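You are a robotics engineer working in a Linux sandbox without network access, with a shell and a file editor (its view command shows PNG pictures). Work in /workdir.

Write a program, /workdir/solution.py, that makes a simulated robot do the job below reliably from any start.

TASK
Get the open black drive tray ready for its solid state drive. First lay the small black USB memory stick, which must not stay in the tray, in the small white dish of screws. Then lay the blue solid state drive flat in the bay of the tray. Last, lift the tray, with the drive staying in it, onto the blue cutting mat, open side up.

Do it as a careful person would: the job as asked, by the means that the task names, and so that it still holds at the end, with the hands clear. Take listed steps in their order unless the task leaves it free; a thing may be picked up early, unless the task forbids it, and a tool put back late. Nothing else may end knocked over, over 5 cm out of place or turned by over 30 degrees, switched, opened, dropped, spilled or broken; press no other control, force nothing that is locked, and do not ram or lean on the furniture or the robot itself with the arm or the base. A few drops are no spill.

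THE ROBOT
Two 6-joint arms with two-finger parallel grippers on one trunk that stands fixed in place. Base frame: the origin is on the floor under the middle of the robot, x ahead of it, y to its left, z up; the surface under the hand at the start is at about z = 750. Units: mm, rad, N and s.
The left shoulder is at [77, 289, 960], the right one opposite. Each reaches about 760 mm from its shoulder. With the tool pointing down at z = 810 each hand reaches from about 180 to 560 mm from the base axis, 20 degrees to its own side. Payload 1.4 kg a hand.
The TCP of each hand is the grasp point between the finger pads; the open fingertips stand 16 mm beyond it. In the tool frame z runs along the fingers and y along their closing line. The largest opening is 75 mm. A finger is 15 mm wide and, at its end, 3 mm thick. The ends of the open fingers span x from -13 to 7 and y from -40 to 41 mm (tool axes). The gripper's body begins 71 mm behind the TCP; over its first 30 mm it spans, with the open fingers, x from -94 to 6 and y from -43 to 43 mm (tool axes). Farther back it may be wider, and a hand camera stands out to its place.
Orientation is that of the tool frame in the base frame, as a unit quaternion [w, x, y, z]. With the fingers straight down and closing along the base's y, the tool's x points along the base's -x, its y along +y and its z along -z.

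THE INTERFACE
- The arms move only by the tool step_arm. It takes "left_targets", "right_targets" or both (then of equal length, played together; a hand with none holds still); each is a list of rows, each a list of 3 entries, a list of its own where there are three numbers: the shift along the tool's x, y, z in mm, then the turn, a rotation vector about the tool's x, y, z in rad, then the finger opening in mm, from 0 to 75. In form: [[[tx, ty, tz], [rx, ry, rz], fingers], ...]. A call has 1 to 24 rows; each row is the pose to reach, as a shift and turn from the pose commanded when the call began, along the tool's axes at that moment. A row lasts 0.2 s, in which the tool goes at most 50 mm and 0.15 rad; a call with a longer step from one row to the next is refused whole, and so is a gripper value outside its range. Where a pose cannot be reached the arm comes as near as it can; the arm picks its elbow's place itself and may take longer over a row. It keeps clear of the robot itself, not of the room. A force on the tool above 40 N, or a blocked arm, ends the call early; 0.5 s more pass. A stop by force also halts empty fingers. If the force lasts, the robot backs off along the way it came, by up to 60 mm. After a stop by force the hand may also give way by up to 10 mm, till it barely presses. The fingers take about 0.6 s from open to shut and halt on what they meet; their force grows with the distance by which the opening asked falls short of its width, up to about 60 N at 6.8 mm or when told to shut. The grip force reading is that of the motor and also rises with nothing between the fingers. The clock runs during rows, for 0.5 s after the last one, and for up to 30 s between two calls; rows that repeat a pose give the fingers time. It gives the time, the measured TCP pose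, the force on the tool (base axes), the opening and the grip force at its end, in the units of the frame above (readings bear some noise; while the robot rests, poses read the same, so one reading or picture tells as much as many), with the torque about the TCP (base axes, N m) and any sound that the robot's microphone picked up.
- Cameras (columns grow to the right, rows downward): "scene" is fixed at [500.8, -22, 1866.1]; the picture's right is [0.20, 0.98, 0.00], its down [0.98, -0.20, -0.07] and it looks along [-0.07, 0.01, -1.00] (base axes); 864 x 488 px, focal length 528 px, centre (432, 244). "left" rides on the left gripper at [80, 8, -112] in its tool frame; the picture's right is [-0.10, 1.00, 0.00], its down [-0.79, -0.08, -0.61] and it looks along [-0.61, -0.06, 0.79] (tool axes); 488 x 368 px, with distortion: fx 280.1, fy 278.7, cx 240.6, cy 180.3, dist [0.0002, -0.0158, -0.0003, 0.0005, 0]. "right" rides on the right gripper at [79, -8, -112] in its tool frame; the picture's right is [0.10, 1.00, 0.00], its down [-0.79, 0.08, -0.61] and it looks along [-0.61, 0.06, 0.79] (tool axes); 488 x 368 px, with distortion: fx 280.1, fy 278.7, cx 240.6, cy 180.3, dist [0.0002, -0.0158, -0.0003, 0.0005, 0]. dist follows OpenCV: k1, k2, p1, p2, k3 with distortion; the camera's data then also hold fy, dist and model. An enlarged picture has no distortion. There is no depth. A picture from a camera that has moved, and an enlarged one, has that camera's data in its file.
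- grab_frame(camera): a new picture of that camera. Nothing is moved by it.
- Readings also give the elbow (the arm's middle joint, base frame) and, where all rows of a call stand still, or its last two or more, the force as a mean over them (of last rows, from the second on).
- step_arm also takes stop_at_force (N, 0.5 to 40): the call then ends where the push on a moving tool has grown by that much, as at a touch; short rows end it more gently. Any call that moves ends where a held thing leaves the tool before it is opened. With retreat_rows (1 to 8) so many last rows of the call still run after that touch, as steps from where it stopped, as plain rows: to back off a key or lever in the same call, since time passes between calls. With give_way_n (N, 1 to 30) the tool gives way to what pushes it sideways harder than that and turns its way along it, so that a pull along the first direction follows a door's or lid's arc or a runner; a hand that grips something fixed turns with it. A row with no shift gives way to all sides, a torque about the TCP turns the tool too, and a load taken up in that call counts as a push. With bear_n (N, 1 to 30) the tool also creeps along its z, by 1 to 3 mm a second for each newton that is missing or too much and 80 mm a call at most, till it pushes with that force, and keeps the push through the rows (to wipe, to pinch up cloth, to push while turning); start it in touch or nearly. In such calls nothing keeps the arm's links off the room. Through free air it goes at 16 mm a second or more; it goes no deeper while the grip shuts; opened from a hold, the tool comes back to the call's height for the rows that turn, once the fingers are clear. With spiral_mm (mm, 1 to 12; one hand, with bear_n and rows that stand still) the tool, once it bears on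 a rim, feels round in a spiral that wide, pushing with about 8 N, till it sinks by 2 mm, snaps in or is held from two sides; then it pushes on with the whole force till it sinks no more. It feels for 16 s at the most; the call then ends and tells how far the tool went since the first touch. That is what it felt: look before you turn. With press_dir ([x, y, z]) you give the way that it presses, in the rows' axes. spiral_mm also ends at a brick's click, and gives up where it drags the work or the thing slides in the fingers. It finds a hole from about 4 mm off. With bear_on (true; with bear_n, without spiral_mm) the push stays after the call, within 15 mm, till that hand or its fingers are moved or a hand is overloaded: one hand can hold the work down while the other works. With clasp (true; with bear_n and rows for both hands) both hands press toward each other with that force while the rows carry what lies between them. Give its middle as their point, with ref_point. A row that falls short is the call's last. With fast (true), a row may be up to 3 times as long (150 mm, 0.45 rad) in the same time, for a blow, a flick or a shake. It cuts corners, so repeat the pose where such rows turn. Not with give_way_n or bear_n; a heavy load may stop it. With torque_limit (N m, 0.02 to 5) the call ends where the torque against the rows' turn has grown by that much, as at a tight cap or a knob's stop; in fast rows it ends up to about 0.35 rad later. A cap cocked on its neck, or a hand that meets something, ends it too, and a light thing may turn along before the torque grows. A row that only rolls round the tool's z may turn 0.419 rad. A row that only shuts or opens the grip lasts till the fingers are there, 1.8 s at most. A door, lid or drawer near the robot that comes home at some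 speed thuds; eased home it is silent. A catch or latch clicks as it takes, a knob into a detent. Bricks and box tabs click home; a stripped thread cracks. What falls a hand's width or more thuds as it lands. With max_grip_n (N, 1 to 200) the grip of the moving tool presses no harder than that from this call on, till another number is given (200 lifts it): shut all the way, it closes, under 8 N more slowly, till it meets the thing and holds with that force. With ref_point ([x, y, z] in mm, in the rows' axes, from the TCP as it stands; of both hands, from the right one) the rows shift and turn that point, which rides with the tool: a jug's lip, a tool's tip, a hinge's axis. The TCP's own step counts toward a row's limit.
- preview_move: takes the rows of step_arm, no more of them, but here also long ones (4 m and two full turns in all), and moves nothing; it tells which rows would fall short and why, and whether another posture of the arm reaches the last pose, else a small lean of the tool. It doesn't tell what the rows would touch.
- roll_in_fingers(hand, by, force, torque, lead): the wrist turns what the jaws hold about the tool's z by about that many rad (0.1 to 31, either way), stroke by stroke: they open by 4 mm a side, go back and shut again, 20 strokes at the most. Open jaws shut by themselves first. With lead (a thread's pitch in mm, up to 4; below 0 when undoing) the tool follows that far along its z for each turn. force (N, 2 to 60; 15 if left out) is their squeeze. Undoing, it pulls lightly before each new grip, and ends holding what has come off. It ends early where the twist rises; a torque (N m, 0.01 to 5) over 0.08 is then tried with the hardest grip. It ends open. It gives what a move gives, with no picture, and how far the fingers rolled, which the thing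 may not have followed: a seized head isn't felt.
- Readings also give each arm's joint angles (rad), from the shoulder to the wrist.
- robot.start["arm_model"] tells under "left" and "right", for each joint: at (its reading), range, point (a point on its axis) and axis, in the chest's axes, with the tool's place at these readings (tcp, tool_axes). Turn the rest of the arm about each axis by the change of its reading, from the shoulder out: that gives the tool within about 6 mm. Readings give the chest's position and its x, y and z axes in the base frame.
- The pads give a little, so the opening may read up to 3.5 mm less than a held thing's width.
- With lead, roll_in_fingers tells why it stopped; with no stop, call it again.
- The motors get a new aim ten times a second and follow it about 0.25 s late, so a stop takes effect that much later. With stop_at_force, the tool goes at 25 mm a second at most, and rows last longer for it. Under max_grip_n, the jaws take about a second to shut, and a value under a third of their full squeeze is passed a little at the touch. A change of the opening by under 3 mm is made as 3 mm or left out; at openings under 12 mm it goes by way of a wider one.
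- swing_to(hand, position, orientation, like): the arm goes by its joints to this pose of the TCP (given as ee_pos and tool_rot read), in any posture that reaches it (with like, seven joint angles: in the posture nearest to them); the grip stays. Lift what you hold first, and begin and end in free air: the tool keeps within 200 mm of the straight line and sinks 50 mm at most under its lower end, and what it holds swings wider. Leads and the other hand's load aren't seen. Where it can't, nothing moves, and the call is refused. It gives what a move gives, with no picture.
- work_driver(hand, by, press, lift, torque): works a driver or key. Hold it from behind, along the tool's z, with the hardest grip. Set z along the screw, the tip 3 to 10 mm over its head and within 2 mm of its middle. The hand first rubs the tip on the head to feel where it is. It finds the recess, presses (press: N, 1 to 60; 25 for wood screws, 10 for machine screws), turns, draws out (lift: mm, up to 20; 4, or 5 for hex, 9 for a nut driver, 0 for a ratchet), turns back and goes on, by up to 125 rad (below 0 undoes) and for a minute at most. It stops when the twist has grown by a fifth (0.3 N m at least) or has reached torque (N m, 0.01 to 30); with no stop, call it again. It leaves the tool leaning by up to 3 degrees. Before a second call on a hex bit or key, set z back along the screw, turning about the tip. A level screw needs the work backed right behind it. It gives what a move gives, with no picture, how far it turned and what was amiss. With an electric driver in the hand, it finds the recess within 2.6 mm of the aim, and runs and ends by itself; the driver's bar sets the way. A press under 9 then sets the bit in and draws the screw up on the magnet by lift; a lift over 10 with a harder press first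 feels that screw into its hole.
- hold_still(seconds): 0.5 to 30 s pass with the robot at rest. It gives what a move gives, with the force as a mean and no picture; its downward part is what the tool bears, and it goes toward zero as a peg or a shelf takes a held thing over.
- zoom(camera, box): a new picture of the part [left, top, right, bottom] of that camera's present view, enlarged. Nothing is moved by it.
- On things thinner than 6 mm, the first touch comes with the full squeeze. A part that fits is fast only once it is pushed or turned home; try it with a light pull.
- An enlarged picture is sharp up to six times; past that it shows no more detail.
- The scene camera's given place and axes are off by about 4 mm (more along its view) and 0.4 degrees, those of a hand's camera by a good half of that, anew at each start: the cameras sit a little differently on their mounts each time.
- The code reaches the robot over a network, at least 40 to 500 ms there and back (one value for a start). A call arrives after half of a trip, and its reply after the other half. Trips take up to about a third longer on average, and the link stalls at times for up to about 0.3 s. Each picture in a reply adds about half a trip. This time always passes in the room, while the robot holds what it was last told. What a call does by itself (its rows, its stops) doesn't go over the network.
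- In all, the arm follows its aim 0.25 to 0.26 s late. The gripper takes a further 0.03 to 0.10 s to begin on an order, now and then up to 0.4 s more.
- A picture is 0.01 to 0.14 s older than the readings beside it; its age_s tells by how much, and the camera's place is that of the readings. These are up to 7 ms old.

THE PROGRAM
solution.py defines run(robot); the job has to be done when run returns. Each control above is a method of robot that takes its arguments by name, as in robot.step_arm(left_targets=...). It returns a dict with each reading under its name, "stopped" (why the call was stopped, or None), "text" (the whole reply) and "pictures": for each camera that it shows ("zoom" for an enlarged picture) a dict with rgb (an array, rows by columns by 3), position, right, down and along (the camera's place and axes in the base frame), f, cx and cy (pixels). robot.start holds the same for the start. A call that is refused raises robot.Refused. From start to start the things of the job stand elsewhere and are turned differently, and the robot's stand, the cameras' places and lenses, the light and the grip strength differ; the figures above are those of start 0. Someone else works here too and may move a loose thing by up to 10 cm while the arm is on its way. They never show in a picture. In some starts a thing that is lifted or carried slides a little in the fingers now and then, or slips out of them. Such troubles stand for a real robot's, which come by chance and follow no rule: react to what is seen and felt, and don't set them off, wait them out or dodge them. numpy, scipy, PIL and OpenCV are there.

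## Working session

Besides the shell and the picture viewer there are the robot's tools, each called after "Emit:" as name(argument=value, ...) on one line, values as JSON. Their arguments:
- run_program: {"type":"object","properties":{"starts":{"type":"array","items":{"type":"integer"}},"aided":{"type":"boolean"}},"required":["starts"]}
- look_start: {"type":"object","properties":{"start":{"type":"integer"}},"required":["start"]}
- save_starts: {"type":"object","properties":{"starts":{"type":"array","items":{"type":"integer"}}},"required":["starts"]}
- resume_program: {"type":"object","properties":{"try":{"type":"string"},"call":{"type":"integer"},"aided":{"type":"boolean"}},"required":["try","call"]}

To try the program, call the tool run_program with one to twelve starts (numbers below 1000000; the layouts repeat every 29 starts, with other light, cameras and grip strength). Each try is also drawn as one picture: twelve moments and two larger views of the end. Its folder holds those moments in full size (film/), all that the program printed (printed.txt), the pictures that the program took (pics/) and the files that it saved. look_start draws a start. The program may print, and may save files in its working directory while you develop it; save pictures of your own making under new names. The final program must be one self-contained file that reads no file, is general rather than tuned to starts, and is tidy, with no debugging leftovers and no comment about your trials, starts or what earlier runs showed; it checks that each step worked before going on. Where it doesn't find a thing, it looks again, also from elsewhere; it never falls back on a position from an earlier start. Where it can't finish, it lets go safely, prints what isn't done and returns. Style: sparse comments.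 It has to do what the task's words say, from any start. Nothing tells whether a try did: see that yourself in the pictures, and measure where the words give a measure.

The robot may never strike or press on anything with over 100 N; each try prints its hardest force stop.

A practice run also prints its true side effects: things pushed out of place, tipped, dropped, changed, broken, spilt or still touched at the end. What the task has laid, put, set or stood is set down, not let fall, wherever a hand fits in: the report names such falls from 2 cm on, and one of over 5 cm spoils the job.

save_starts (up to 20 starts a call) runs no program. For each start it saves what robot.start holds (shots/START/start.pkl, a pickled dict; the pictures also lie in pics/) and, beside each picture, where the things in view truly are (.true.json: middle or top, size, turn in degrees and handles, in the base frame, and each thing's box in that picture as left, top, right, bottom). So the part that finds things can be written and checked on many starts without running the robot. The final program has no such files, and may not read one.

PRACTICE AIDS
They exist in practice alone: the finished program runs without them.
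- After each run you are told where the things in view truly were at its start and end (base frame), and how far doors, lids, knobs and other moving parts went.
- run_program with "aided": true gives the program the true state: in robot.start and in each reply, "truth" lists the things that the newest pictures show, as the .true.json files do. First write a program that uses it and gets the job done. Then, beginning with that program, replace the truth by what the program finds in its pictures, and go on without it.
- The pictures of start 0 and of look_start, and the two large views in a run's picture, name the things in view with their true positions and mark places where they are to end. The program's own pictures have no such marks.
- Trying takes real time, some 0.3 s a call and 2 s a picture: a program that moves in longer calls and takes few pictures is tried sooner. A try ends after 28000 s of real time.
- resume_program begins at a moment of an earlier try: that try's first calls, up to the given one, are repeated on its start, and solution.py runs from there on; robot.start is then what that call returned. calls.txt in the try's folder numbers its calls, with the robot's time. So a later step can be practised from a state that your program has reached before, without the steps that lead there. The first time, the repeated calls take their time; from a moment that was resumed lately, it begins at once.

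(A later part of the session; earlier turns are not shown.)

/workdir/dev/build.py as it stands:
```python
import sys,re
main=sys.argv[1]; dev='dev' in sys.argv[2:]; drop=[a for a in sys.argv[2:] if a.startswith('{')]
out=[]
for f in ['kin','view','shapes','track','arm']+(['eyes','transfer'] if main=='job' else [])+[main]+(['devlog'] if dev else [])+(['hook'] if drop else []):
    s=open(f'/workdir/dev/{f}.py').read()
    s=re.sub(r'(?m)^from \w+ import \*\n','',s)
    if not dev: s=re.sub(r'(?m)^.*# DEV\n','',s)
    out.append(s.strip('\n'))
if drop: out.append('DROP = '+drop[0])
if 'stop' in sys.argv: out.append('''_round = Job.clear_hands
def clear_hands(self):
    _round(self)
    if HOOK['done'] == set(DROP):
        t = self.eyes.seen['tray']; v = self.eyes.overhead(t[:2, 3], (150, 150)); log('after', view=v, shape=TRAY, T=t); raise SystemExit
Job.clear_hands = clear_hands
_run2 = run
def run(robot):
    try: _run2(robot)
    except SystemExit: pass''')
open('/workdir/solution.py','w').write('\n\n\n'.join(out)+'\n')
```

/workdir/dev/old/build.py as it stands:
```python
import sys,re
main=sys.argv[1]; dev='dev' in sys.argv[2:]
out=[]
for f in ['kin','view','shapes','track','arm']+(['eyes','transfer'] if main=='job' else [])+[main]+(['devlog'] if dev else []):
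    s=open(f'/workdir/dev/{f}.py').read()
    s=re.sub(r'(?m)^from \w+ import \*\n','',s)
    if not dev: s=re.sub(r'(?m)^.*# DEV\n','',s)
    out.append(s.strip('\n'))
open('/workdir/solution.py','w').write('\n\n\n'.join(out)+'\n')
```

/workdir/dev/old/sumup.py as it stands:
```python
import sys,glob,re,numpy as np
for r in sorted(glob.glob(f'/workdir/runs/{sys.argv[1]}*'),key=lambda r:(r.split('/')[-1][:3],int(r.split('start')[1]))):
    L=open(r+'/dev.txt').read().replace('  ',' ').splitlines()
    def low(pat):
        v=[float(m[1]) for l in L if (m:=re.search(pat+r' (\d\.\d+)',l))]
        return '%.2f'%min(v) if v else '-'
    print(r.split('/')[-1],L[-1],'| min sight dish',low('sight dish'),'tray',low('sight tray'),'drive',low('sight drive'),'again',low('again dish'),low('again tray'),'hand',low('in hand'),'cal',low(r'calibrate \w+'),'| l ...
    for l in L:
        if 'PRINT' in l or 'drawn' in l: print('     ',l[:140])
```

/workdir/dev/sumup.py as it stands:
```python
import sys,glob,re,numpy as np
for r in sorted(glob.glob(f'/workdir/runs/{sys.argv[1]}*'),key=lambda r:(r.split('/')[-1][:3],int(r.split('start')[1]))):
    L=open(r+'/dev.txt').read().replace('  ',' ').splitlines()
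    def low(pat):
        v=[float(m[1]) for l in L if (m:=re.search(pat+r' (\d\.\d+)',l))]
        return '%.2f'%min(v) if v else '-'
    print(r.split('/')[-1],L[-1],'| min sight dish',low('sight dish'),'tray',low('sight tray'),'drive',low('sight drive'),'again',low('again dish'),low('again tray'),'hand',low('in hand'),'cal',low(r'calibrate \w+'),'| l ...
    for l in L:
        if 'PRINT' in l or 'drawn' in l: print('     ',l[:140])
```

Emit:
run_program(starts=[94,54,123,112], aided=true)

```text
start 94: the program ran to its end; ended at 262 s after 165 calls; force stops 0; side effects: none; picture: runs/018_start94/film.png
truly, at the start (base frame, mm): usb stick middle [344.0, -55.0, 759.0], turned 118.0 degrees; white screw dish top [405.0, -212.0, 751.0], turned 105.0 degrees; solid state drive middle [213.0, 172.0, 753.0], turned 90.0 degrees; black enclosure tray bay top [348.0, -54.0, 755.0], turned 28.0 degrees; enclosure tray middle [362.0, -46.0, 766.0], turned 28.0 degrees; blue cutting mat top [650.0, -50.0, 753.0], turned -90.0 degrees; drive screw middle [392.0, -190.0, 755.0], turned -167.0 degrees; screw dish middle [405.0, -212.0, 756.0], turned 105.0 degrees; screwdriver middle [574.0, -398.0, 757.0], turned -153.0 degrees; cutting mat middle [649.0, -49.0, 751.0], turned -90.0 degrees; square usb plug middle [546.0, -531.0, 756.0], turned 160.0 degrees
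truly, at the end (base frame, mm): usb stick middle [406.0, -217.0, 762.0], turned 104.0 degrees; white screw dish top [405.0, -212.0, 751.0], turned 105.0 degrees; solid state drive middle [593.0, -124.0, 761.0], turned -89.0 degrees; black enclosure tray bay top [594.0, -125.0, 758.0], turned -89.0 degrees; enclosure tray middle [594.0, -141.0, 769.0], turned -89.0 degrees; blue cutting mat top [650.0, -50.0, 753.0], turned -90.0 degrees; hard drive middle [525.0, 570.0, 763.0], turned -95.0 degrees; hard drive middle [535.0, 375.0, 763.0], turned -86.0 degrees; square usb plug middle [546.0, -531.0, 756.0], turned 160.0 degrees; screwdriver middle [574.0, -398.0, 757.0], turned -153.0 degrees; screw dish middle [405.0, -212.0, 756.0], turned 105.0 degrees; plastic backing card middle [520.0, 735.0, 750.0], turned 0.0 degrees
truly, parts that move: screw box lid turns from 0 (shut) to 150 (open) degrees: -0 at the start, -0 to -0 on the way, -0 at the end

start 54: the program ran to its end; ended at 230 s after 136 calls; force stops 0; side effects: none; picture: runs/018_start54/film.png
truly, at the start (base frame, mm): usb stick middle [415.0, -56.0, 759.0], turned -2.0 degrees; white screw dish top [294.0, -277.0, 751.0], turned 86.0 degrees; solid state drive middle [234.0, 197.0, 753.0], turned 60.0 degrees; black enclosure tray bay top [415.0, -60.0, 755.0], turned -92.0 degrees; enclosure tray middle [414.0, -76.0, 766.0], turned -92.0 degrees; blue cutting mat top [650.0, -50.0, 753.0], turned -90.0 degrees; drive screw middle [302.0, -251.0, 754.0], turned -138.0 degrees; drive screw middle [288.0, -252.0, 755.0], turned 174.0 degrees; drive screw middle [301.0, -265.0, 754.0], turned -19.0 degrees; drive screw middle [285.0, -269.0, 754.0], turned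 -61.0 degrees; drive screw middle [302.0, -284.0, 755.0], turned 124.0 degrees; screw dish middle [294.0, -277.0, 756.0], turned 86.0 degrees; drive screw middle [288.0, -283.0, 754.0], turned -72.0 degrees; drive screw middle [300.0, -304.0, 754.0], turned -165.0 degrees; drive screw middle [283.0, -303.0, 755.0], turned 113.0 degrees; black enclosure power switch middle [419.0, -171.0, 767.0], turned to -12.0 degrees (shut -12.0, open 12.0)
truly, at the end (base frame, mm): usb stick middle [293.0, -278.0, 762.0], turned 84.0 degrees; white screw dish top [294.0, -277.0, 751.0], turned 86.0 degrees; solid state drive middle [599.0, -119.0, 761.0], turned 91.0 degrees; black enclosure tray bay top [600.0, -117.0, 758.0], turned -89.0 degrees; enclosure tray middle [600.0, -134.0, 769.0], turned -89.0 degrees; blue cutting mat top [650.0, -50.0, 753.0], turned -90.0 degrees; screw dish middle [294.0, -277.0, 756.0], turned 86.0 degrees; hard drive middle [525.0, 570.0, 763.0], turned -95.0 degrees; square usb plug middle [546.0, -531.0, 756.0], turned 160.0 degrees; hard drive middle [535.0, 375.0, 763.0], turned -86.0 degrees; screwdriver middle [574.0, -398.0, 757.0], turned -153.0 degrees; plastic backing card middle [520.0, 735.0, 750.0], turned 0.0 degrees
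truly, parts that move: black enclosure power switch turns from -12 (shut) to 12 (open) degrees: -12 at the start, -12 to -12 on the way, -12 at the end

start 123: the program ran to its end; ended at 207 s after 133 calls; force stops 0; side effects: none; picture: runs/018_start123/film.png
truly, at the start (base frame, mm): usb stick middle [344.0, -55.0, 759.0], turned 118.0 degrees; white screw dish top [405.0, -212.0, 751.0], turned 105.0 degrees; solid state drive middle [213.0, 172.0, 753.0], turned 90.0 degrees; black enclosure tray bay top [348.0, -54.0, 755.0], turned 28.0 degrees; enclosure tray middle [362.0, -46.0, 766.0], turned 28.0 degrees; blue cutting mat top [650.0, -50.0, 753.0], turned -90.0 degrees; drive screw middle [392.0, -190.0, 755.0], turned -167.0 degrees; drive screw middle [405.0, -185.0, 754.0], turned -119.0 degrees; drive screw middle [402.0, -219.0, 754.0], turned -53.0 degrees; drive screw middle [408.0, -198.0, 754.0], turned 0.0 degrees; screw dish middle [405.0, -212.0, 756.0], turned 105.0 degrees; drive screw middle [415.0, -216.0, 755.0], turned 143.0 degrees; drive screw middle [420.0, -236.0, 754.0], turned -146.0 degrees; hard drive middle [535.0, 375.0, 763.0], turned -86.0 degrees; cutting mat middle [649.0, -49.0, 751.0], turned -90.0 degrees; screwdriver middle [574.0, -398.0, 757.0], turned -153.0 degrees
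truly, at the end (base frame, mm): usb stick middle [407.0, -214.0, 762.0], turned 104.0 degrees; white screw dish top [405.0, -212.0, 751.0], turned 105.0 degrees; solid state drive middle [596.0, -127.0, 761.0], turned -90.0 degrees; black enclosure tray bay top [597.0, -127.0, 758.0], turned -90.0 degrees; enclosure tray middle [597.0, -143.0, 769.0], turned -90.0 degrees; blue cutting mat top [650.0, -50.0, 753.0], turned -90.0 degrees; hard drive middle [525.0, 570.0, 763.0], turned -95.0 degrees; hard drive middle [535.0, 375.0, 763.0], turned -86.0 degrees; square usb plug middle [546.0, -531.0, 756.0], turned 160.0 degrees; drive screw middle [420.0, -236.0, 754.0], turned -146.0 degrees; screwdriver middle [574.0, -398.0, 757.0], turned -153.0 degrees; drive screw middle [402.0, -219.0, 754.0], turned -52.0 degrees; screw dish middle [405.0, -212.0, 756.0], turned 105.0 degrees; drive screw middle [415.0, -216.0, 755.0], turned 143.0 degrees; drive screw middle [392.0, -190.0, 755.0], turned -167.0 degrees; drive screw middle [408.0, -198.0, 754.0], turned 0.0 degrees
truly, parts that move: grey enclosure power switch turns from -12 (shut) to 12 (open) degrees: -12 at the start, -12 to -12 on the way, -12 at the end; black enclosure power switch turns from -12 (shut) to 12 (open) degrees: -12 at the start, -12 to -12 on the way, -12 at the end; screw box lid turns from 0 (shut) to 150 (open) degrees: -0 at the start, -0 to -0 on the way, -0 at the end

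start 112: the program ran to its end; ended at 211 s after 140 calls; force stops 0; side effects: none; picture: runs/018_start112/film.png
truly, at the start (base frame, mm): usb stick middle [415.0, -56.0, 759.0], turned -2.0 degrees; white screw dish top [294.0, -277.0, 751.0], turned 86.0 degrees; solid state drive middle [234.0, 197.0, 753.0], turned 60.0 degrees; black enclosure tray bay top [415.0, -60.0, 755.0], turned -92.0 degrees; enclosure tray middle [414.0, -76.0, 766.0], turned -92.0 degrees; blue cutting mat top [650.0, -50.0, 753.0], turned -90.0 degrees; black enclosure power switch middle [419.0, -171.0, 767.0], turned to -12.0 degrees (shut -12.0, open 12.0); screw dish middle [294.0, -277.0, 756.0], turned 86.0 degrees; screwdriver middle [574.0, -398.0, 757.0], turned -153.0 degrees; square usb plug middle [546.0, -531.0, 756.0], turned 160.0 degrees; cutting mat middle [649.0, -49.0, 751.0], turned -90.0 degrees; hard drive middle [535.0, 375.0, 763.0], turned -86.0 degrees
truly, at the end (base frame, mm): usb stick middle [293.0, -278.0, 762.0], turned 84.0 degrees; white screw dish top [294.0, -277.0, 751.0], turned 86.0 degrees; solid state drive middle [598.0, -122.0, 761.0], turned 91.0 degrees; black enclosure tray bay top [598.0, -121.0, 758.0], turned -89.0 degrees; enclosure tray middle [599.0, -137.0, 769.0], turned -89.0 degrees; blue cutting mat top [650.0, -50.0, 753.0], turned -90.0 degrees; screw dish middle [294.0, -277.0, 756.0], turned 86.0 degrees; hard drive middle [525.0, 570.0, 763.0], turned -95.0 degrees; square usb plug middle [546.0, -531.0, 756.0], turned 160.0 degrees; hard drive middle [535.0, 375.0, 763.0], turned -86.0 degrees; screwdriver middle [574.0, -398.0, 757.0], turned -153.0 degrees; plastic backing card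 middle [520.0, 735.0, 750.0], turned 0.0 degrees
truly, parts that move: black enclosure power switch turns from -12 (shut) to 12 (open) degrees: -12 at the start, -12 to -12 on the way, -12 at the end; screw box lid turns from 0 (shut) to 150 (open) degrees: -0 at the start, -0 to -0 on the way, -0 at the end
```

```bash
cd /workdir/dev; python3 sumup.py 018; for r in 94 54 123 112; do echo == $r; grep -E "contact|drawn|PRINT" ../runs/018_start$r/dev.txt; done
```

```text
018_start54 136 226s cpu 21 | min sight dish 0.91 tray 0.85 drive 0.94 again 0.86 0.75 hand 0.74 cal 0.87 | lowers 9 hovers 5 plans 9 sweeps 0
      70 122s drawn [218.9 204.5 772.2] [-5.  3.7 5.6]
018_start94 165 258s cpu 30 | min sight dish 0.81 tray 0.86 drive 0.92 again 0.81 0.77 hand 0.71 cal 0.88 | lowers 11 hovers 5 plans 15 sweeps 0
      65 100s drawn [291. 151.4 762.5] [-1.2 -2.8 1.6]
      79 123s drawn [274.5 152.5 763.3] [-2.2 -1.2 2.9]
      95 152s drawn [231.9 149.3 761.6] [-5.6 -0.3 5.4]
018_start112 140 208s cpu 20 | min sight dish 0.91 tray 0.82 drive 0.94 again 0.90 0.76 hand 0.74 cal 0.85 | lowers 9 hovers 7 plans 9 sweeps 0
      68 110s drawn [218.8 203.9 771.9] [-5.2 2.8 4.1]
018_start123 133 204s cpu 22 | min sight dish 0.84 tray 0.85 drive 0.99 again 0.86 0.86 hand 0.65 cal 0.88 | lowers 9 hovers 5 plans 8 sweeps 0
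      63 97s drawn [287.1 153.6 765.6] [-5.1 -1.2 4.1]
== 94
51 66s contact left -1.0 [-0.  2.  8.] [-0.39  0.   -0.92] -43 [83. -0.  0.]
57 84s contact left -1.01 [-0.  2.  8.] [-0.39  0.01 -0.92] -45 [83. -3. -0.]
65 100s drawn [291.  151.4 762.5] [-1.2 -2.8  1.6]
68 104s contact left -1.01 [-0.  2.  8.] [-0.39  0.01 -0.92] -45 [58. -2. -0.]
70 107s contact left -1.01 [0. 2. 8.] [-0.39  0.01 -0.92] -44 [58. -2. -0.]
79 123s drawn [274.5 152.5 763.3] [-2.2 -1.2  2.9]
82 127s contact left -0.56 [ 0. 53.  4.] [-0.64  0.02 -0.76] -92 [58. -2. -0.]
84 132s contact left -0.65 [ 0. 53.  4.] [-0.64  0.02 -0.76] -91 [58. -1. -0.]
95 152s drawn [231.9 149.3 761.6] [-5.6 -0.3  5.4]
== 54
60 99s contact left -0.2 [-0. 52.  5.] [-0.33  0.2  -0.92] -31 [ 33. -19.   0.]
62 106s contact left -0.2 [ 0. 52.  5.] [-0.34  0.2  -0.92] -30 [ 33. -19.  -0.]
70 122s drawn [218.9 204.5 772.2] [-5.   3.7  5.6]
== 123
49 64s contact left -0.93 [-0.  1.  7.] [-0.2   0.   -0.98] -45 [83. -0.  0.]
55 82s contact left -1.01 [-0.  2.  8.] [-0.39  0.01 -0.92] -45 [83. -3. -0.]
63 97s drawn [287.1 153.6 765.6] [-5.1 -1.2  4.1]
== 112
59 89s contact left -0.2 [-0. 52.  5.] [-0.33  0.2  -0.92] -31 [ 33. -19.  -0.]
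61 96s contact left -0.2 [-0. 52.  5.] [-0.34  0.2  -0.92] -30 [ 33. -19.  -0.]
68 110s drawn [218.8 203.9 771.9] [-5.2  2.8  4.1]
```

View /workdir/runs/018_start94/film.png

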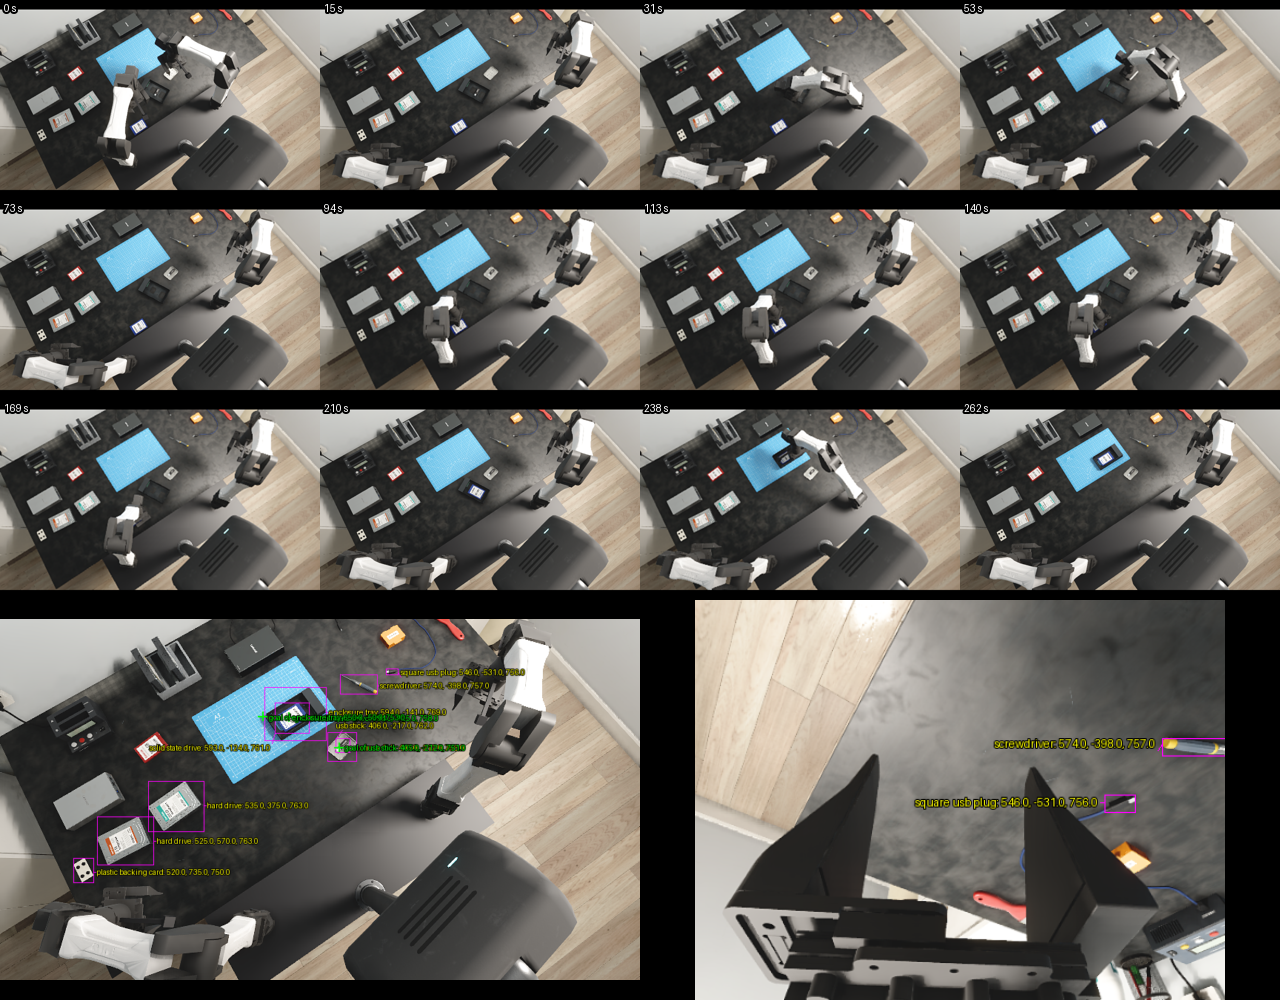

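```bash
cd /workdir/dev; cat hook.py; python3 build.py job dev "{'stick':(-12,14)}"
```

```text
_send, _carry = Arm.send, Transfer.carry
HOOK = dict(on=None, done=set())
def _outside(P):
    d = np.abs(P[:2]) - (94.5, 53)
    return np.linalg.norm(np.maximum(d, 0)) + min(d.max(), 0)
def carry(self):
    HOOK['on'] = self if self.thing.name in DROP and self.thing.name not in HOOK['done'] else None
    try: _carry(self)
    finally: HOOK['on'] = None
def send(self, aims, **o):
    t = HOOK['on']
    if t:
        rng = np.random.default_rng(int(abs(self.robot.start['left_ee_pos'][0]) * 1000 + abs(self.robot.start['right_ee_pos'][1]) * 77) + len(t.thing.name))
        lo, hi = DROP[t.thing.name]; d = rng.uniform(lo, hi)
        tray = t.eyes.seen['tray']
        if t.thing is STICK and hi > 200: tray, d = t.F, d - 200
        ds = [_outside((inv(tray) @ T @ t.H)[:3, 3]) for T in aims]
        if t.thing is STICK and hi > 200: ds = [np.linalg.norm((inv(tray) @ T @ t.H)[:2, 3]) for T in aims]
        hit = [k for k, x in enumerate(ds) if (x < d if t.thing is DRIVE or hi > 200 else x > d)]
        if hit and np.linalg.norm((aims[-1] - aims[0])[:2, 3]) > 20:
            k = hit[0]; HOOK['done'].add(t.thing.name); HOOK['on'] = None
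            log('DROP', t.thing.name, round(d), 'at', round(ds[k]))
            _send(self, aims[:k + 1])
            self.grip(75 if t.thing is DRIVE else 40); self.grip(0)
            raise Trouble('dropped on purpose')
    _send(self, aims, **o)
Arm.send, Transfer.carry = send, carry
```

Emit:
run_program(starts=[25,36,30,60,62,66], aided=true)

```text
start 25: the program ran to its end; ended at 342 s after 227 calls; force stops 0; side effects: none; picture: runs/019_start25/film.png
truly, at the start (base frame, mm): usb stick middle [415.0, -56.0, 759.0], turned -2.0 degrees; white screw dish top [294.0, -277.0, 751.0], turned 86.0 degrees; solid state drive middle [234.0, 197.0, 753.0], turned 60.0 degrees; black enclosure tray bay top [415.0, -60.0, 755.0], turned -92.0 degrees; enclosure tray middle [414.0, -76.0, 766.0], turned -92.0 degrees; blue cutting mat top [650.0, -50.0, 753.0], turned -90.0 degrees; drive screw middle [302.0, -284.0, 755.0], turned 124.0 degrees; drive screw middle [301.0, -265.0, 754.0], turned -19.0 degrees; drive screw middle [300.0, -304.0, 754.0], turned -165.0 degrees; drive screw middle [302.0, -251.0, 754.0], turned -138.0 degrees; screw dish middle [294.0, -277.0, 756.0], turned 86.0 degrees; drive screw middle [288.0, -283.0, 754.0], turned -72.0 degrees; drive screw middle [285.0, -269.0, 754.0], turned -61.0 degrees; drive screw middle [288.0, -252.0, 755.0], turned 174.0 degrees; black enclosure power switch middle [419.0, -171.0, 767.0], turned to -12.0 degrees (shut -12.0, open 12.0); screwdriver middle [574.0, -398.0, 757.0], turned -153.0 degrees
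truly, at the end (base frame, mm): usb stick middle [293.0, -279.0, 762.0], turned 85.0 degrees; white screw dish top [294.0, -277.0, 751.0], turned 86.0 degrees; solid state drive middle [602.0, -118.0, 761.0], turned 90.0 degrees; black enclosure tray bay top [599.0, -119.0, 758.0], turned -89.0 degrees; enclosure tray middle [600.0, -135.0, 769.0], turned -89.0 degrees; blue cutting mat top [650.0, -50.0, 753.0], turned -90.0 degrees; screw dish middle [294.0, -277.0, 756.0], turned 86.0 degrees; drive screw middle [288.0, -252.0, 755.0], turned 174.0 degrees; drive screw middle [302.0, -251.0, 754.0], turned -138.0 degrees; square usb plug middle [546.0, -531.0, 756.0], turned 160.0 degrees; hard drive middle [535.0, 375.0, 763.0], turned -86.0 degrees; screwdriver middle [574.0, -398.0, 757.0], turned -153.0 degrees
truly, parts that move: black enclosure power switch turns from -12 (shut) to 12 (open) degrees: -12 at the start, -12 to -11.9 on the way, -12 at the end; screw box lid turns from 0 (shut) to 150 (open) degrees: -0 at the start, -0 to -0 on the way, -0 at the end
dropped on purpose
the stick has been moved
the fingers did not get round the drive

start 36: the program ran to its end; ended at 706 s after 379 calls; force stops 0; side effects: none; picture: runs/019_start36/film.png
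truly, at the start (base frame, mm): usb stick middle [344.0, -55.0, 759.0], turned 118.0 degrees; white screw dish top [405.0, -212.0, 751.0], turned 105.0 degrees; solid state drive middle [213.0, 172.0, 753.0], turned 90.0 degrees; black enclosure tray bay top [348.0, -54.0, 755.0], turned 28.0 degrees; enclosure tray middle [362.0, -46.0, 766.0], turned 28.0 degrees; blue cutting mat top [650.0, -50.0, 753.0], turned -90.0 degrees; drive screw middle [392.0, -190.0, 755.0], turned -167.0 degrees; drive screw middle [394.0, -207.0, 754.0], turned -42.0 degrees; screw dish middle [405.0, -212.0, 756.0], turned 105.0 degrees; drive screw middle [402.0, -219.0, 754.0], turned -53.0 degrees; drive screw middle [415.0, -216.0, 755.0], turned 143.0 degrees; drive screw middle [403.0, -240.0, 755.0], turned 132.0 degrees; drive screw middle [420.0, -236.0, 754.0], turned -146.0 degrees; cutting mat middle [649.0, -49.0, 751.0], turned -90.0 degrees; screwdriver middle [574.0, -398.0, 757.0], turned -153.0 degrees
truly, at the end (base frame, mm): usb stick middle [381.0, -112.0, 777.0], turned 110.0 degrees; white screw dish top [405.0, -212.0, 751.0], turned 105.0 degrees; solid state drive middle [213.0, 172.0, 753.0], turned 90.0 degrees; black enclosure tray bay top [348.0, -54.0, 755.0], turned 28.0 degrees; enclosure tray middle [362.0, -46.0, 766.0], turned 28.0 degrees; blue cutting mat top [650.0, -50.0, 753.0], turned -90.0 degrees; hard drive middle [525.0, 570.0, 763.0], turned -95.0 degrees; hard drive middle [535.0, 375.0, 763.0], turned -86.0 degrees; square usb plug middle [546.0, -531.0, 756.0], turned 160.0 degrees; screwdriver middle [574.0, -398.0, 757.0], turned -153.0 degrees; drive screw middle [394.0, -207.0, 754.0], turned -42.0 degrees; screw dish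 middle [405.0, -212.0, 756.0], turned 105.0 degrees; drive screw middle [415.0, -216.0, 755.0], turned 143.0 degrees; drive screw middle [392.0, -190.0, 755.0], turned -167.0 degrees; drive screw middle [408.0, -198.0, 754.0], turned 0.0 degrees; rubber foot middle [503.0, 725.0, 753.0], turned -90.0 degrees
dropped on purpose
the stick was not found
the stick is not where it was
there is no room for the fingers at the stick
there is no room for the fingers at the stick
the stick is not where it was
the stick was not found
the stick was not found
the stick was not found
the stick was not found
the stick is not where it was
the stick was not found
the stick was not found
the stick was not found
the stick was not found
Not done: the USB stick is not in the dish
Not done: the drive is not in the bay
Not done: the tray is not on the mat

start 30: the program ran to its end; ended at 267 s after 173 calls; force stops 0; side effects: none; picture: runs/019_start30/film.png
truly, at the start (base frame, mm): usb stick middle [264.0, 64.0, 759.0], turned -177.0 degrees; white screw dish top [342.0, -90.0, 751.0], turned 144.0 degrees; solid state drive middle [381.0, 328.0, 753.0], turned -178.0 degrees; black enclosure tray bay top [264.0, 68.0, 755.0], turned 93.0 degrees; enclosure tray middle [263.0, 84.0, 766.0], turned 93.0 degrees; blue cutting mat top [650.0, 0.0, 753.0], turned -90.0 degrees; drive screw middle [325.0, -69.0, 754.0], turned -79.0 degrees; drive screw middle [318.0, -82.0, 755.0], turned -128.0 degrees; screw dish middle [342.0, -90.0, 756.0], turned 144.0 degrees; drive screw middle [352.0, -87.0, 755.0], turned -178.0 degrees; drive screw middle [344.0, -98.0, 754.0], turned -14.0 degrees; hard drive middle [535.0, 425.0, 763.0], turned -86.0 degrees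; cutting mat middle [649.0, 1.0, 751.0], turned -90.0 degrees
truly, at the end (base frame, mm): usb stick middle [338.0, -94.0, 762.0], turned 147.0 degrees; white screw dish top [342.0, -96.0, 751.0], turned 147.0 degrees; solid state drive middle [662.0, 100.0, 761.0], turned 164.0 degrees; black enclosure tray bay top [662.0, 100.0, 758.0], turned 165.0 degrees; enclosure tray middle [646.0, 104.0, 769.0], turned 165.0 degrees; blue cutting mat top [650.0, 0.0, 753.0], turned -90.0 degrees; hard drive middle [535.0, 425.0, 763.0], turned -86.0 degrees; hard drive middle [525.0, 620.0, 763.0], turned -95.0 degrees; square usb plug middle [546.0, -481.0, 756.0], turned 160.0 degrees; screwdriver middle [574.0, -348.0, 757.0], turned -153.0 degrees
truly, parts that move: black enclosure power switch turns from -12 (shut) to 12 (open) degrees: -12 at the start, -12 to -12 on the way, -12 at the end; screw box lid turns from 0 (shut) to 150 (open) degrees: -0 at the start, -0 to -0 on the way, -0 at the end; grey enclosure power switch turns from -12 (shut) to 12 (open) degrees: -12 at the start, -12 to -12 on the way, -12 at the end
dropped on purpose

start 60: the program ran to its end; ended at 230 s after 162 calls; force stops 0; side effects: none; picture: runs/019_start60/film.png
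truly, at the start (base frame, mm): usb stick middle [408.0, 51.0, 759.0], turned 11.0 degrees; white screw dish top [480.0, -195.0, 751.0], turned 168.0 degrees; solid state drive middle [370.0, 234.0, 753.0], turned -31.0 degrees; black enclosure tray bay top [409.0, 47.0, 755.0], turned -79.0 degrees; enclosure tray middle [412.0, 31.0, 766.0], turned -79.0 degrees; blue cutting mat top [700.0, -100.0, 753.0], turned -90.0 degrees; screw dish middle [480.0, -195.0, 756.0], turned 168.0 degrees; hard drive middle [585.0, 325.0, 763.0], turned -86.0 degrees
truly, at the end (base frame, mm): usb stick middle [479.0, -197.0, 762.0], turned -13.0 degrees; white screw dish top [480.0, -195.0, 751.0], turned 168.0 degrees; solid state drive middle [687.0, -170.0, 761.0], turned -179.0 degrees; black enclosure tray bay top [688.0, -170.0, 758.0], turned -179.0 degrees; enclosure tray middle [672.0, -171.0, 769.0], turned -179.0 degrees; blue cutting mat top [700.0, -100.0, 753.0], turned -90.0 degrees; hard drive middle [575.0, 520.0, 763.0], turned -95.0 degrees; screwdriver middle [624.0, -448.0, 757.0], turned -153.0 degrees; square usb plug middle [596.0, -581.0, 756.0], turned 160.0 degrees
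truly, parts that move: screw box lid turns from 0 (shut) to 150 (open) degrees: -0 at the start, -0 to -0 on the way, -0 at the end; black enclosure power switch turns from -12 (shut) to 12 (open) degrees: -12 at the start, -12 to -12 on the way, -12 at the end
dropped on purpose

start 62: the program ran to its end; ended at 418 s after 242 calls; force stops 0; side effects: none; picture: runs/019_start62/film.png
truly, at the start (base frame, mm): usb stick middle [285.0, -69.0, 759.0], turned 142.0 degrees; white screw dish top [366.0, -305.0, 751.0], turned -79.0 degrees; solid state drive middle [292.0, 202.0, 753.0], turned -51.0 degrees; black enclosure tray bay top [287.0, -66.0, 755.0], turned 52.0 degrees; enclosure tray middle [297.0, -53.0, 766.0], turned 52.0 degrees; blue cutting mat top [650.0, -100.0, 753.0], turned -90.0 degrees; drive screw middle [369.0, -278.0, 755.0], turned -52.0 degrees; drive screw middle [352.0, -281.0, 754.0], turned 30.0 degrees; drive screw middle [370.0, -298.0, 754.0], turned 123.0 degrees; drive screw middle [357.0, -301.0, 755.0], turned -41.0 degrees; screw dish middle [366.0, -305.0, 756.0], turned -79.0 degrees; drive screw middle [377.0, -311.0, 754.0], turned 134.0 degrees; black enclosure power switch middle [349.0, 26.0, 767.0], turned to -12.0 degrees (shut -12.0, open 12.0); drive screw middle [362.0, -319.0, 754.0], turned 176.0 degrees; drive screw middle [378.0, -328.0, 755.0], turned 9.0 degrees; drive screw middle [365.0, -332.0, 754.0], turned 58.0 degrees
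truly, at the end (base frame, mm): usb stick middle [365.0, -306.0, 762.0], turned -79.0 degrees; white screw dish top [366.0, -305.0, 751.0], turned -79.0 degrees; solid state drive middle [314.0, 18.0, 785.0], turned -106.0 degrees; black enclosure tray bay top [287.0, -66.0, 755.0], turned 52.0 degrees; enclosure tray middle [297.0, -53.0, 766.0], turned 52.0 degrees; blue cutting mat top [650.0, -100.0, 753.0], turned -90.0 degrees; drive screw middle [365.0, -332.0, 754.0], turned 58.0 degrees; screw dish middle [366.0, -305.0, 756.0], turned -79.0 degrees; hard drive middle [525.0, 520.0, 763.0], turned -95.0 degrees; square usb plug middle [546.0, -581.0, 756.0], turned 160.0 degrees; screwdriver middle [574.0, -448.0, 757.0], turned -153.0 degrees; plastic backing card middle [520.0, 685.0, 750.0], turned 0.0 degrees; hard drive middle [535.0, 325.0, 763.0], turned -86.0 degrees
truly, parts that move: black enclosure power switch turns from -12 (shut) to 12 (open) degrees: -12 at the start, -12 to -12 on the way, -12 at the end; grey enclosure power switch turns from -12 (shut) to 12 (open) degrees: -12 at the start, -12 to -12 on the way, -12 at the end
dropped on purpose
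the left arm stopped short: stopped in row 10 (left hand): the held thing left the tool; the commanded pose is now the measured one
the tray is not where it was
the tray is not where it was
the tray is not where it was
the tray is not where it was
the tray is not where it was
the tray is not where it was
the tray is not where it was
the tray is not where it was
the tray is not where it was
the tray is not where it was
the tray is not where it was
Not done: the drive is not in the bay
Not done: the tray is not on the mat

start 66: the program ran to its end; ended at 235 s after 158 calls; force stops 0; side effects: none; picture: runs/019_start66/film.png
truly, at the start (base frame, mm): usb stick middle [389.0, 44.0, 759.0], turned 90.0 degrees; white screw dish top [366.0, -159.0, 751.0], turned 43.0 degrees; solid state drive middle [482.0, 228.0, 753.0], turned -75.0 degrees; black enclosure tray bay top [393.0, 44.0, 755.0], turned 0.0 degrees; enclosure tray middle [409.0, 44.0, 766.0], turned 0.0 degrees; blue cutting mat top [700.0, -50.0, 753.0], turned -90.0 degrees; drive screw middle [365.0, -147.0, 754.0], turned -104.0 degrees; drive screw middle [379.0, -137.0, 755.0], turned 131.0 degrees; drive screw middle [358.0, -159.0, 754.0], turned -115.0 degrees; drive screw middle [341.0, -171.0, 755.0], turned 70.0 degrees; screw dish middle [366.0, -159.0, 756.0], turned 43.0 degrees; drive screw middle [379.0, -155.0, 754.0], turned -62.0 degrees; drive screw middle [367.0, -169.0, 755.0], turned 81.0 degrees; drive screw middle [352.0, -183.0, 754.0], turned 152.0 degrees; hard drive middle [585.0, 375.0, 763.0], turned -86.0 degrees; cutting mat middle [699.0, -49.0, 751.0], turned -90.0 degrees
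truly, at the end (base frame, mm): usb stick middle [364.0, -161.0, 762.0], turned 43.0 degrees; white screw dish top [366.0, -159.0, 751.0], turned 43.0 degrees; solid state drive middle [652.0, 85.0, 761.0], turned 0.0 degrees; black enclosure tray bay top [652.0, 86.0, 758.0], turned 0.0 degrees; enclosure tray middle [668.0, 86.0, 769.0], turned 0.0 degrees; blue cutting mat top [700.0, -50.0, 753.0], turned -90.0 degrees; hard drive middle [575.0, 570.0, 763.0], turned -95.0 degrees; hard drive middle [585.0, 375.0, 763.0], turned -86.0 degrees; square usb plug middle [596.0, -531.0, 756.0], turned 160.0 degrees; screw dish middle [366.0, -159.0, 756.0], turned 43.0 degrees; screwdriver middle [624.0, -398.0, 757.0], turned -153.0 degrees
truly, parts that move: black enclosure power switch turns from -12 (shut) to 12 (open) degrees: -12 at the start, -12 to -12 on the way, -12 at the end
dropped on purpose
the drive has been moved
```

```bash
cd /workdir/dev; cat show.py; grep -v -E "drift" ../runs/019_start62/dev.txt | sed -n '/held thing/,$p' | head -50; grep -v drift ../runs/019_start62/dev.txt | grep -B14 "held thing"
```

```text
import sys; sys.path.insert(0,'/workdir/dev')
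from util import *
from arm import *
SH={s.name:s for s in (TRAY,DRIVE,DISH,STICK,fingers(75))}
def mk(d):
    v=View(dict(rgb=d['rgb'],right=d['T'][:3,0],down=d['T'][:3,1],along=d['T'][:3,2],position=d['T'][:3,3],f=d['f'][0],fy=d['f'][1],cx=d['c'][0]+.5,cy=d['c'][1]+.5,dist=d['dist'])); v.free=d['free']; return v
def views(run):
    run=sorted(glob.glob(f'/workdir/runs/{run}*'))[-1]
    return ((e[1],e[2],mk(e[3]),SH[e[4]],e[5]) for e in pickle.load(open(run+"/log.pkl","rb")) if e[0]=="view")
if __name__=='__main__':
    import re
    ims=[]; a,b=(map(int,sys.argv[3].split('-')) if len(sys.argv)>3 else (0,9999))
    for run in sys.argv[1].split(','):
      for n,text,v,sh,T in views(run):
        if re.search(sys.argv[2],text) and a<=n<=b:
            im=draw(v,sh,T) if 'raw' not in sys.argv else (255*(v.rgb/255)**.8).astype(np.uint8)
            cs,_=cv2.findContours(v.free,cv2.RETR_LIST,cv2.CHAIN_APPROX_SIMPLE); cv2.drawContours(im,cs,-1,(0,160,0),1)
            im=cv2.resize(im,None,fx=400/im.shape[1],fy=400/im.shape[1],interpolation=cv2.INTER_AREA)
            cv2.putText(im,f'{run[-7:]} {n} {text[:26]}',(3,14),0,0.45,(255,255,0),1,cv2.LINE_AA); ims.append(im)
    print(len(ims)); sheet(ims[:20],4,'/workdir/dev/a.png',(400,305))
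101 153s REPLY stopped in row 10 (left hand): the held thing left the tool; the commanded pose is now the measured one {'stopped in row 10 (left hand)': 'the held thing left the tool; the commanded pose is now the measured one'}
101 153s PRINT the left arm stopped short: stopped in row 10 (left hand): the held thing left the tool; the commanded pose is now the measured one
107 167s area dish [ 361. -305.] 0.95 @[ 360.7 -305.5  763.8] -79.1
108 167s area tray [297. -49.] 0.78 @[296.4 -55.8 749.3] 51.8
108 167s beside stick dish 0.82 [ 1.  -0.9  5. ] @[ 360.  -306.6  768.8] -80.0
108 167s beside stick tray 0.58 [-4.5 43.   5. ] @[259.8 -32.8 754.3] 54.7
109 167s resting stick 0.49 [-5.9 43.3  5. ] tilt [ 0. -0.] @[258.7 -33.6 754.3] 53.0
109 167s beside drive tray 0.59 [72.6 28.8  5.4] @[318.7  19.1 754.7] -106.0
110 167s resting drive 0.95 [66.  30.8 32.9] tilt [ 0. -0.] @[313.   15.1 782.2] -106.0
110 167s plan drive right 0.51 pitch 0 on [0. 0. 1.] at [313.  15. 800.] 74 to [286. -69. 755.] -128 ease 1.0
113 178s sight tray 0.9 shift [ 2.  -2.   1.9] tilt [ 1.  -1.5] @[298.4 -57.8 751.9] 53.6
115 180s sight tray 0.43 shift [28.9 22.7  1.6] tilt [-1.4  0.2] @[325.3 -33.1 751.6] 53.9
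116 180s sight tray 0.44 shift [127.7  50.5   6.3] tilt [ 1.7 -4.3] @[424.1  -5.3 756.3] -83.4
116 180s PRINT the tray is not where it was
119 190s area dish [ 361. -305.] 0.95 @[ 360.7 -305.5  763.8] -79.1
120 190s area tray [300. -61.] 0.78 @[296.4 -55.8 749.3] 51.8
120 190s beside stick dish 0.82 [ 1.  -0.9  5. ] @[ 360.  -306.6  768.8] -79.9
120 190s beside stick tray 0.5 [ 66.8 -40.6   5. ] @[369.6 -28.4 754.3] -34.9
121 190s resting stick 0.42 [ 66.  -40.5   5. ] tilt [-0. -0.] @[369.  -29.  754.3] -37.7
121 190s beside drive tray 0.59 [72.6 28.8  5.4] @[318.7  19.1 754.7] -106.0
122 190s resting drive 0.95 [66.1 30.8 32.9] tilt [ 0. -0.] @[313.   15.1 782.2] -106.0
122 190s plan drive right 0.51 pitch 0 on [0. 0. 1.] at [313.  15. 800.] 74 to [286. -69. 755.] -128 ease 1.0
125 201s sight tray 0.9 shift [ 3.4 -4.6  1.7] tilt [ 0.1 -0. ] @[299.8 -60.4 751.7] 53.6
127 203s sight tray 0.39 shift [28.8 22.4  3.6] tilt [-2.6 -0.4] @[325.2 -33.4 753.6] 54.6
128 203s sight tray 0.43 shift [138.2  56.7  -5. ] tilt [1.7 0.7] @[434.6   0.9 745. ] -88.7
128 203s PRINT the tray is not where it was
131 213s area dish [ 361. -305.] 0.95 @[ 360.7 -305.4  763.9] -79.1
132 213s area tray [300. -60.] 0.79 @[296.4 -55.8 749.3] 51.8
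132 213s beside stick dish 0.82 [ 1.  -0.9  5. ] @[ 360.  -306.6  768.8] -79.9
132 213s beside stick tray 0.46 [-16.9  43.2   5. ] @[252.  -42.4 754.3] -129.0
133 213s resting stick 0.38 [-9.8 43.3  5. ] tilt [ 0. -0.] @[256.3 -36.7 754.3] -129.4
133 213s beside drive tray 0.59 [72.7 28.8  5.3] @[318.7  19.1 754.6] -106.0
134 213s resting drive 0.95 [66.1 30.7 32.9] tilt [ 0. -0.] @[313.   15.1 782.2] -106.0
134 213s plan drive right 0.51 pitch 0 on [0. 0. 1.] at [313.  15. 800.] 74 to [286. -69. 755.] -128 ease 1.0
137 223s sight tray 0.91 shift [ 3.5 -5.1  1.5] tilt [ 0.  -0.1] @[299.9 -61.  751.5] 53.5
139 225s sight tray 0.44 shift [32.9 28.3 -2.4] tilt [2.1 0.3] @[329.3 -27.5 747.6] 52.1
140 225s sight tray 0.44 shift [130.8  54.5   2.5] tilt [0.1 1.5] @[427.2  -1.3 752.5] 91.6
140 225s PRINT the tray is not where it was
143 235s area dish [ 361. -305.] 0.95 @[ 360.7 -305.5  763.8] -79.1
144 235s area tray [300. -61.] 0.77 @[296.4 -55.8 749. ] 51.8
144 235s beside stick dish 0.82 [ 1.1 -0.9  5. ] @[ 360.  -306.7  768.8] -79.9
144 235s beside stick tray 0.48 [-23.8  43.4   5. ] @[247.6 -47.7 754. ] -128.8
145 235s resting stick 0.4 [-18.   43.3   5. ] tilt [ 0. -0.] @[251.2 -43.2 754. ] -129.2
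145 235s beside drive tray 0.59 [72.8 28.8  5.3] @[318.8  19.2 754.3] -106.0
146 235s resting drive 0.95 [66.  30.8 33.2] tilt [ 0. -0.] @[313.   15.1 782.2] -106.0
146 235s plan drive right 0.51 pitch 0 on [0. 0. 1.] at [313.  15. 800.] 74 to [286. -69. 755.] -128 ease 1.0
149 246s sight tray 0.9 shift [ 3.4 -4.9  1.7] tilt [-0. -0.] @[299.8 -60.8 751.7] 53.6
151 248s sight tray 0.41 shift [32.6 27.4 -0.4] tilt [0.4 0.1] @[329.  -28.4 749.6] 52.9
152 248s sight tray 0.43 shift [122.2  51.6  12.1] tilt [-1.2  0.9] @[418.6  -4.2 762.1] 91.8
152 248s PRINT the tray is not where it was
82 115s area drive [390 330] 1.0 @[292.1 198.2 752.7] -51.7
83 115s close drive 0.99 @[292.4 198.7 750.8] -51.7
83 115s plan drive left 0.5 pitch 0 on [0. 0. 1.] at [292. 199. 767.] -52 to [286. -69. 755.] -128 ease 1.0
87 127s calibrate left 0.85 [-4.2 -1.6  4.7] @[-4.2 -1.6  4.7] -0.1
89 133s sight tray 0.82 shift [-3.8  6.4  0.9] tilt [2.5 0.2] @[292.6 -49.4 750.9] 53.0
91 137s sight drive 0.99 shift [-2.2  6.3 -0.1] tilt [-0.  -0.4] @[290.3 205.  749.9] -50.0
93 140s sight drive 0.99 shift [-0.3 -0.  -0.4] tilt [-0.1 -0.2] @[289.9 204.2 749.5] -50.0
93 140s miss 25 [0.8 0.8 0.8] z 749.5
95 141s sight drive 0.97 shift [-0.3 -0.1  0. ] tilt [0.1 0.1] @[289.5 203.9 749.5] -50.1
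95 141s miss 9 [0.  0.1 0.3] z 749.5
96 142s lower [-0.4  1.  -0.6]
97 144s gap 69.3
98 146s gap 69.3
99 146s in hand 0.99 [ 0.3 -0.  -0. ] [0.1 0.  0. ] @[288.3 203.1 795.9] -50.3
101 153s REPLY stopped in row 10 (left hand): the held thing left the tool; the commanded pose is now the measured one {'stopped in row 10 (left hand)': 'the held thing left the tool; the commanded pose is now the measured one'}
101 153s PRINT the left arm stopped short: stopped in row 10 (left hand): the held thing left the tool; the commanded pose is now the measured one
```

```bash
cd /workdir/dev; python3 show.py 019_start62 '.' 108-116
```

```text
9
```

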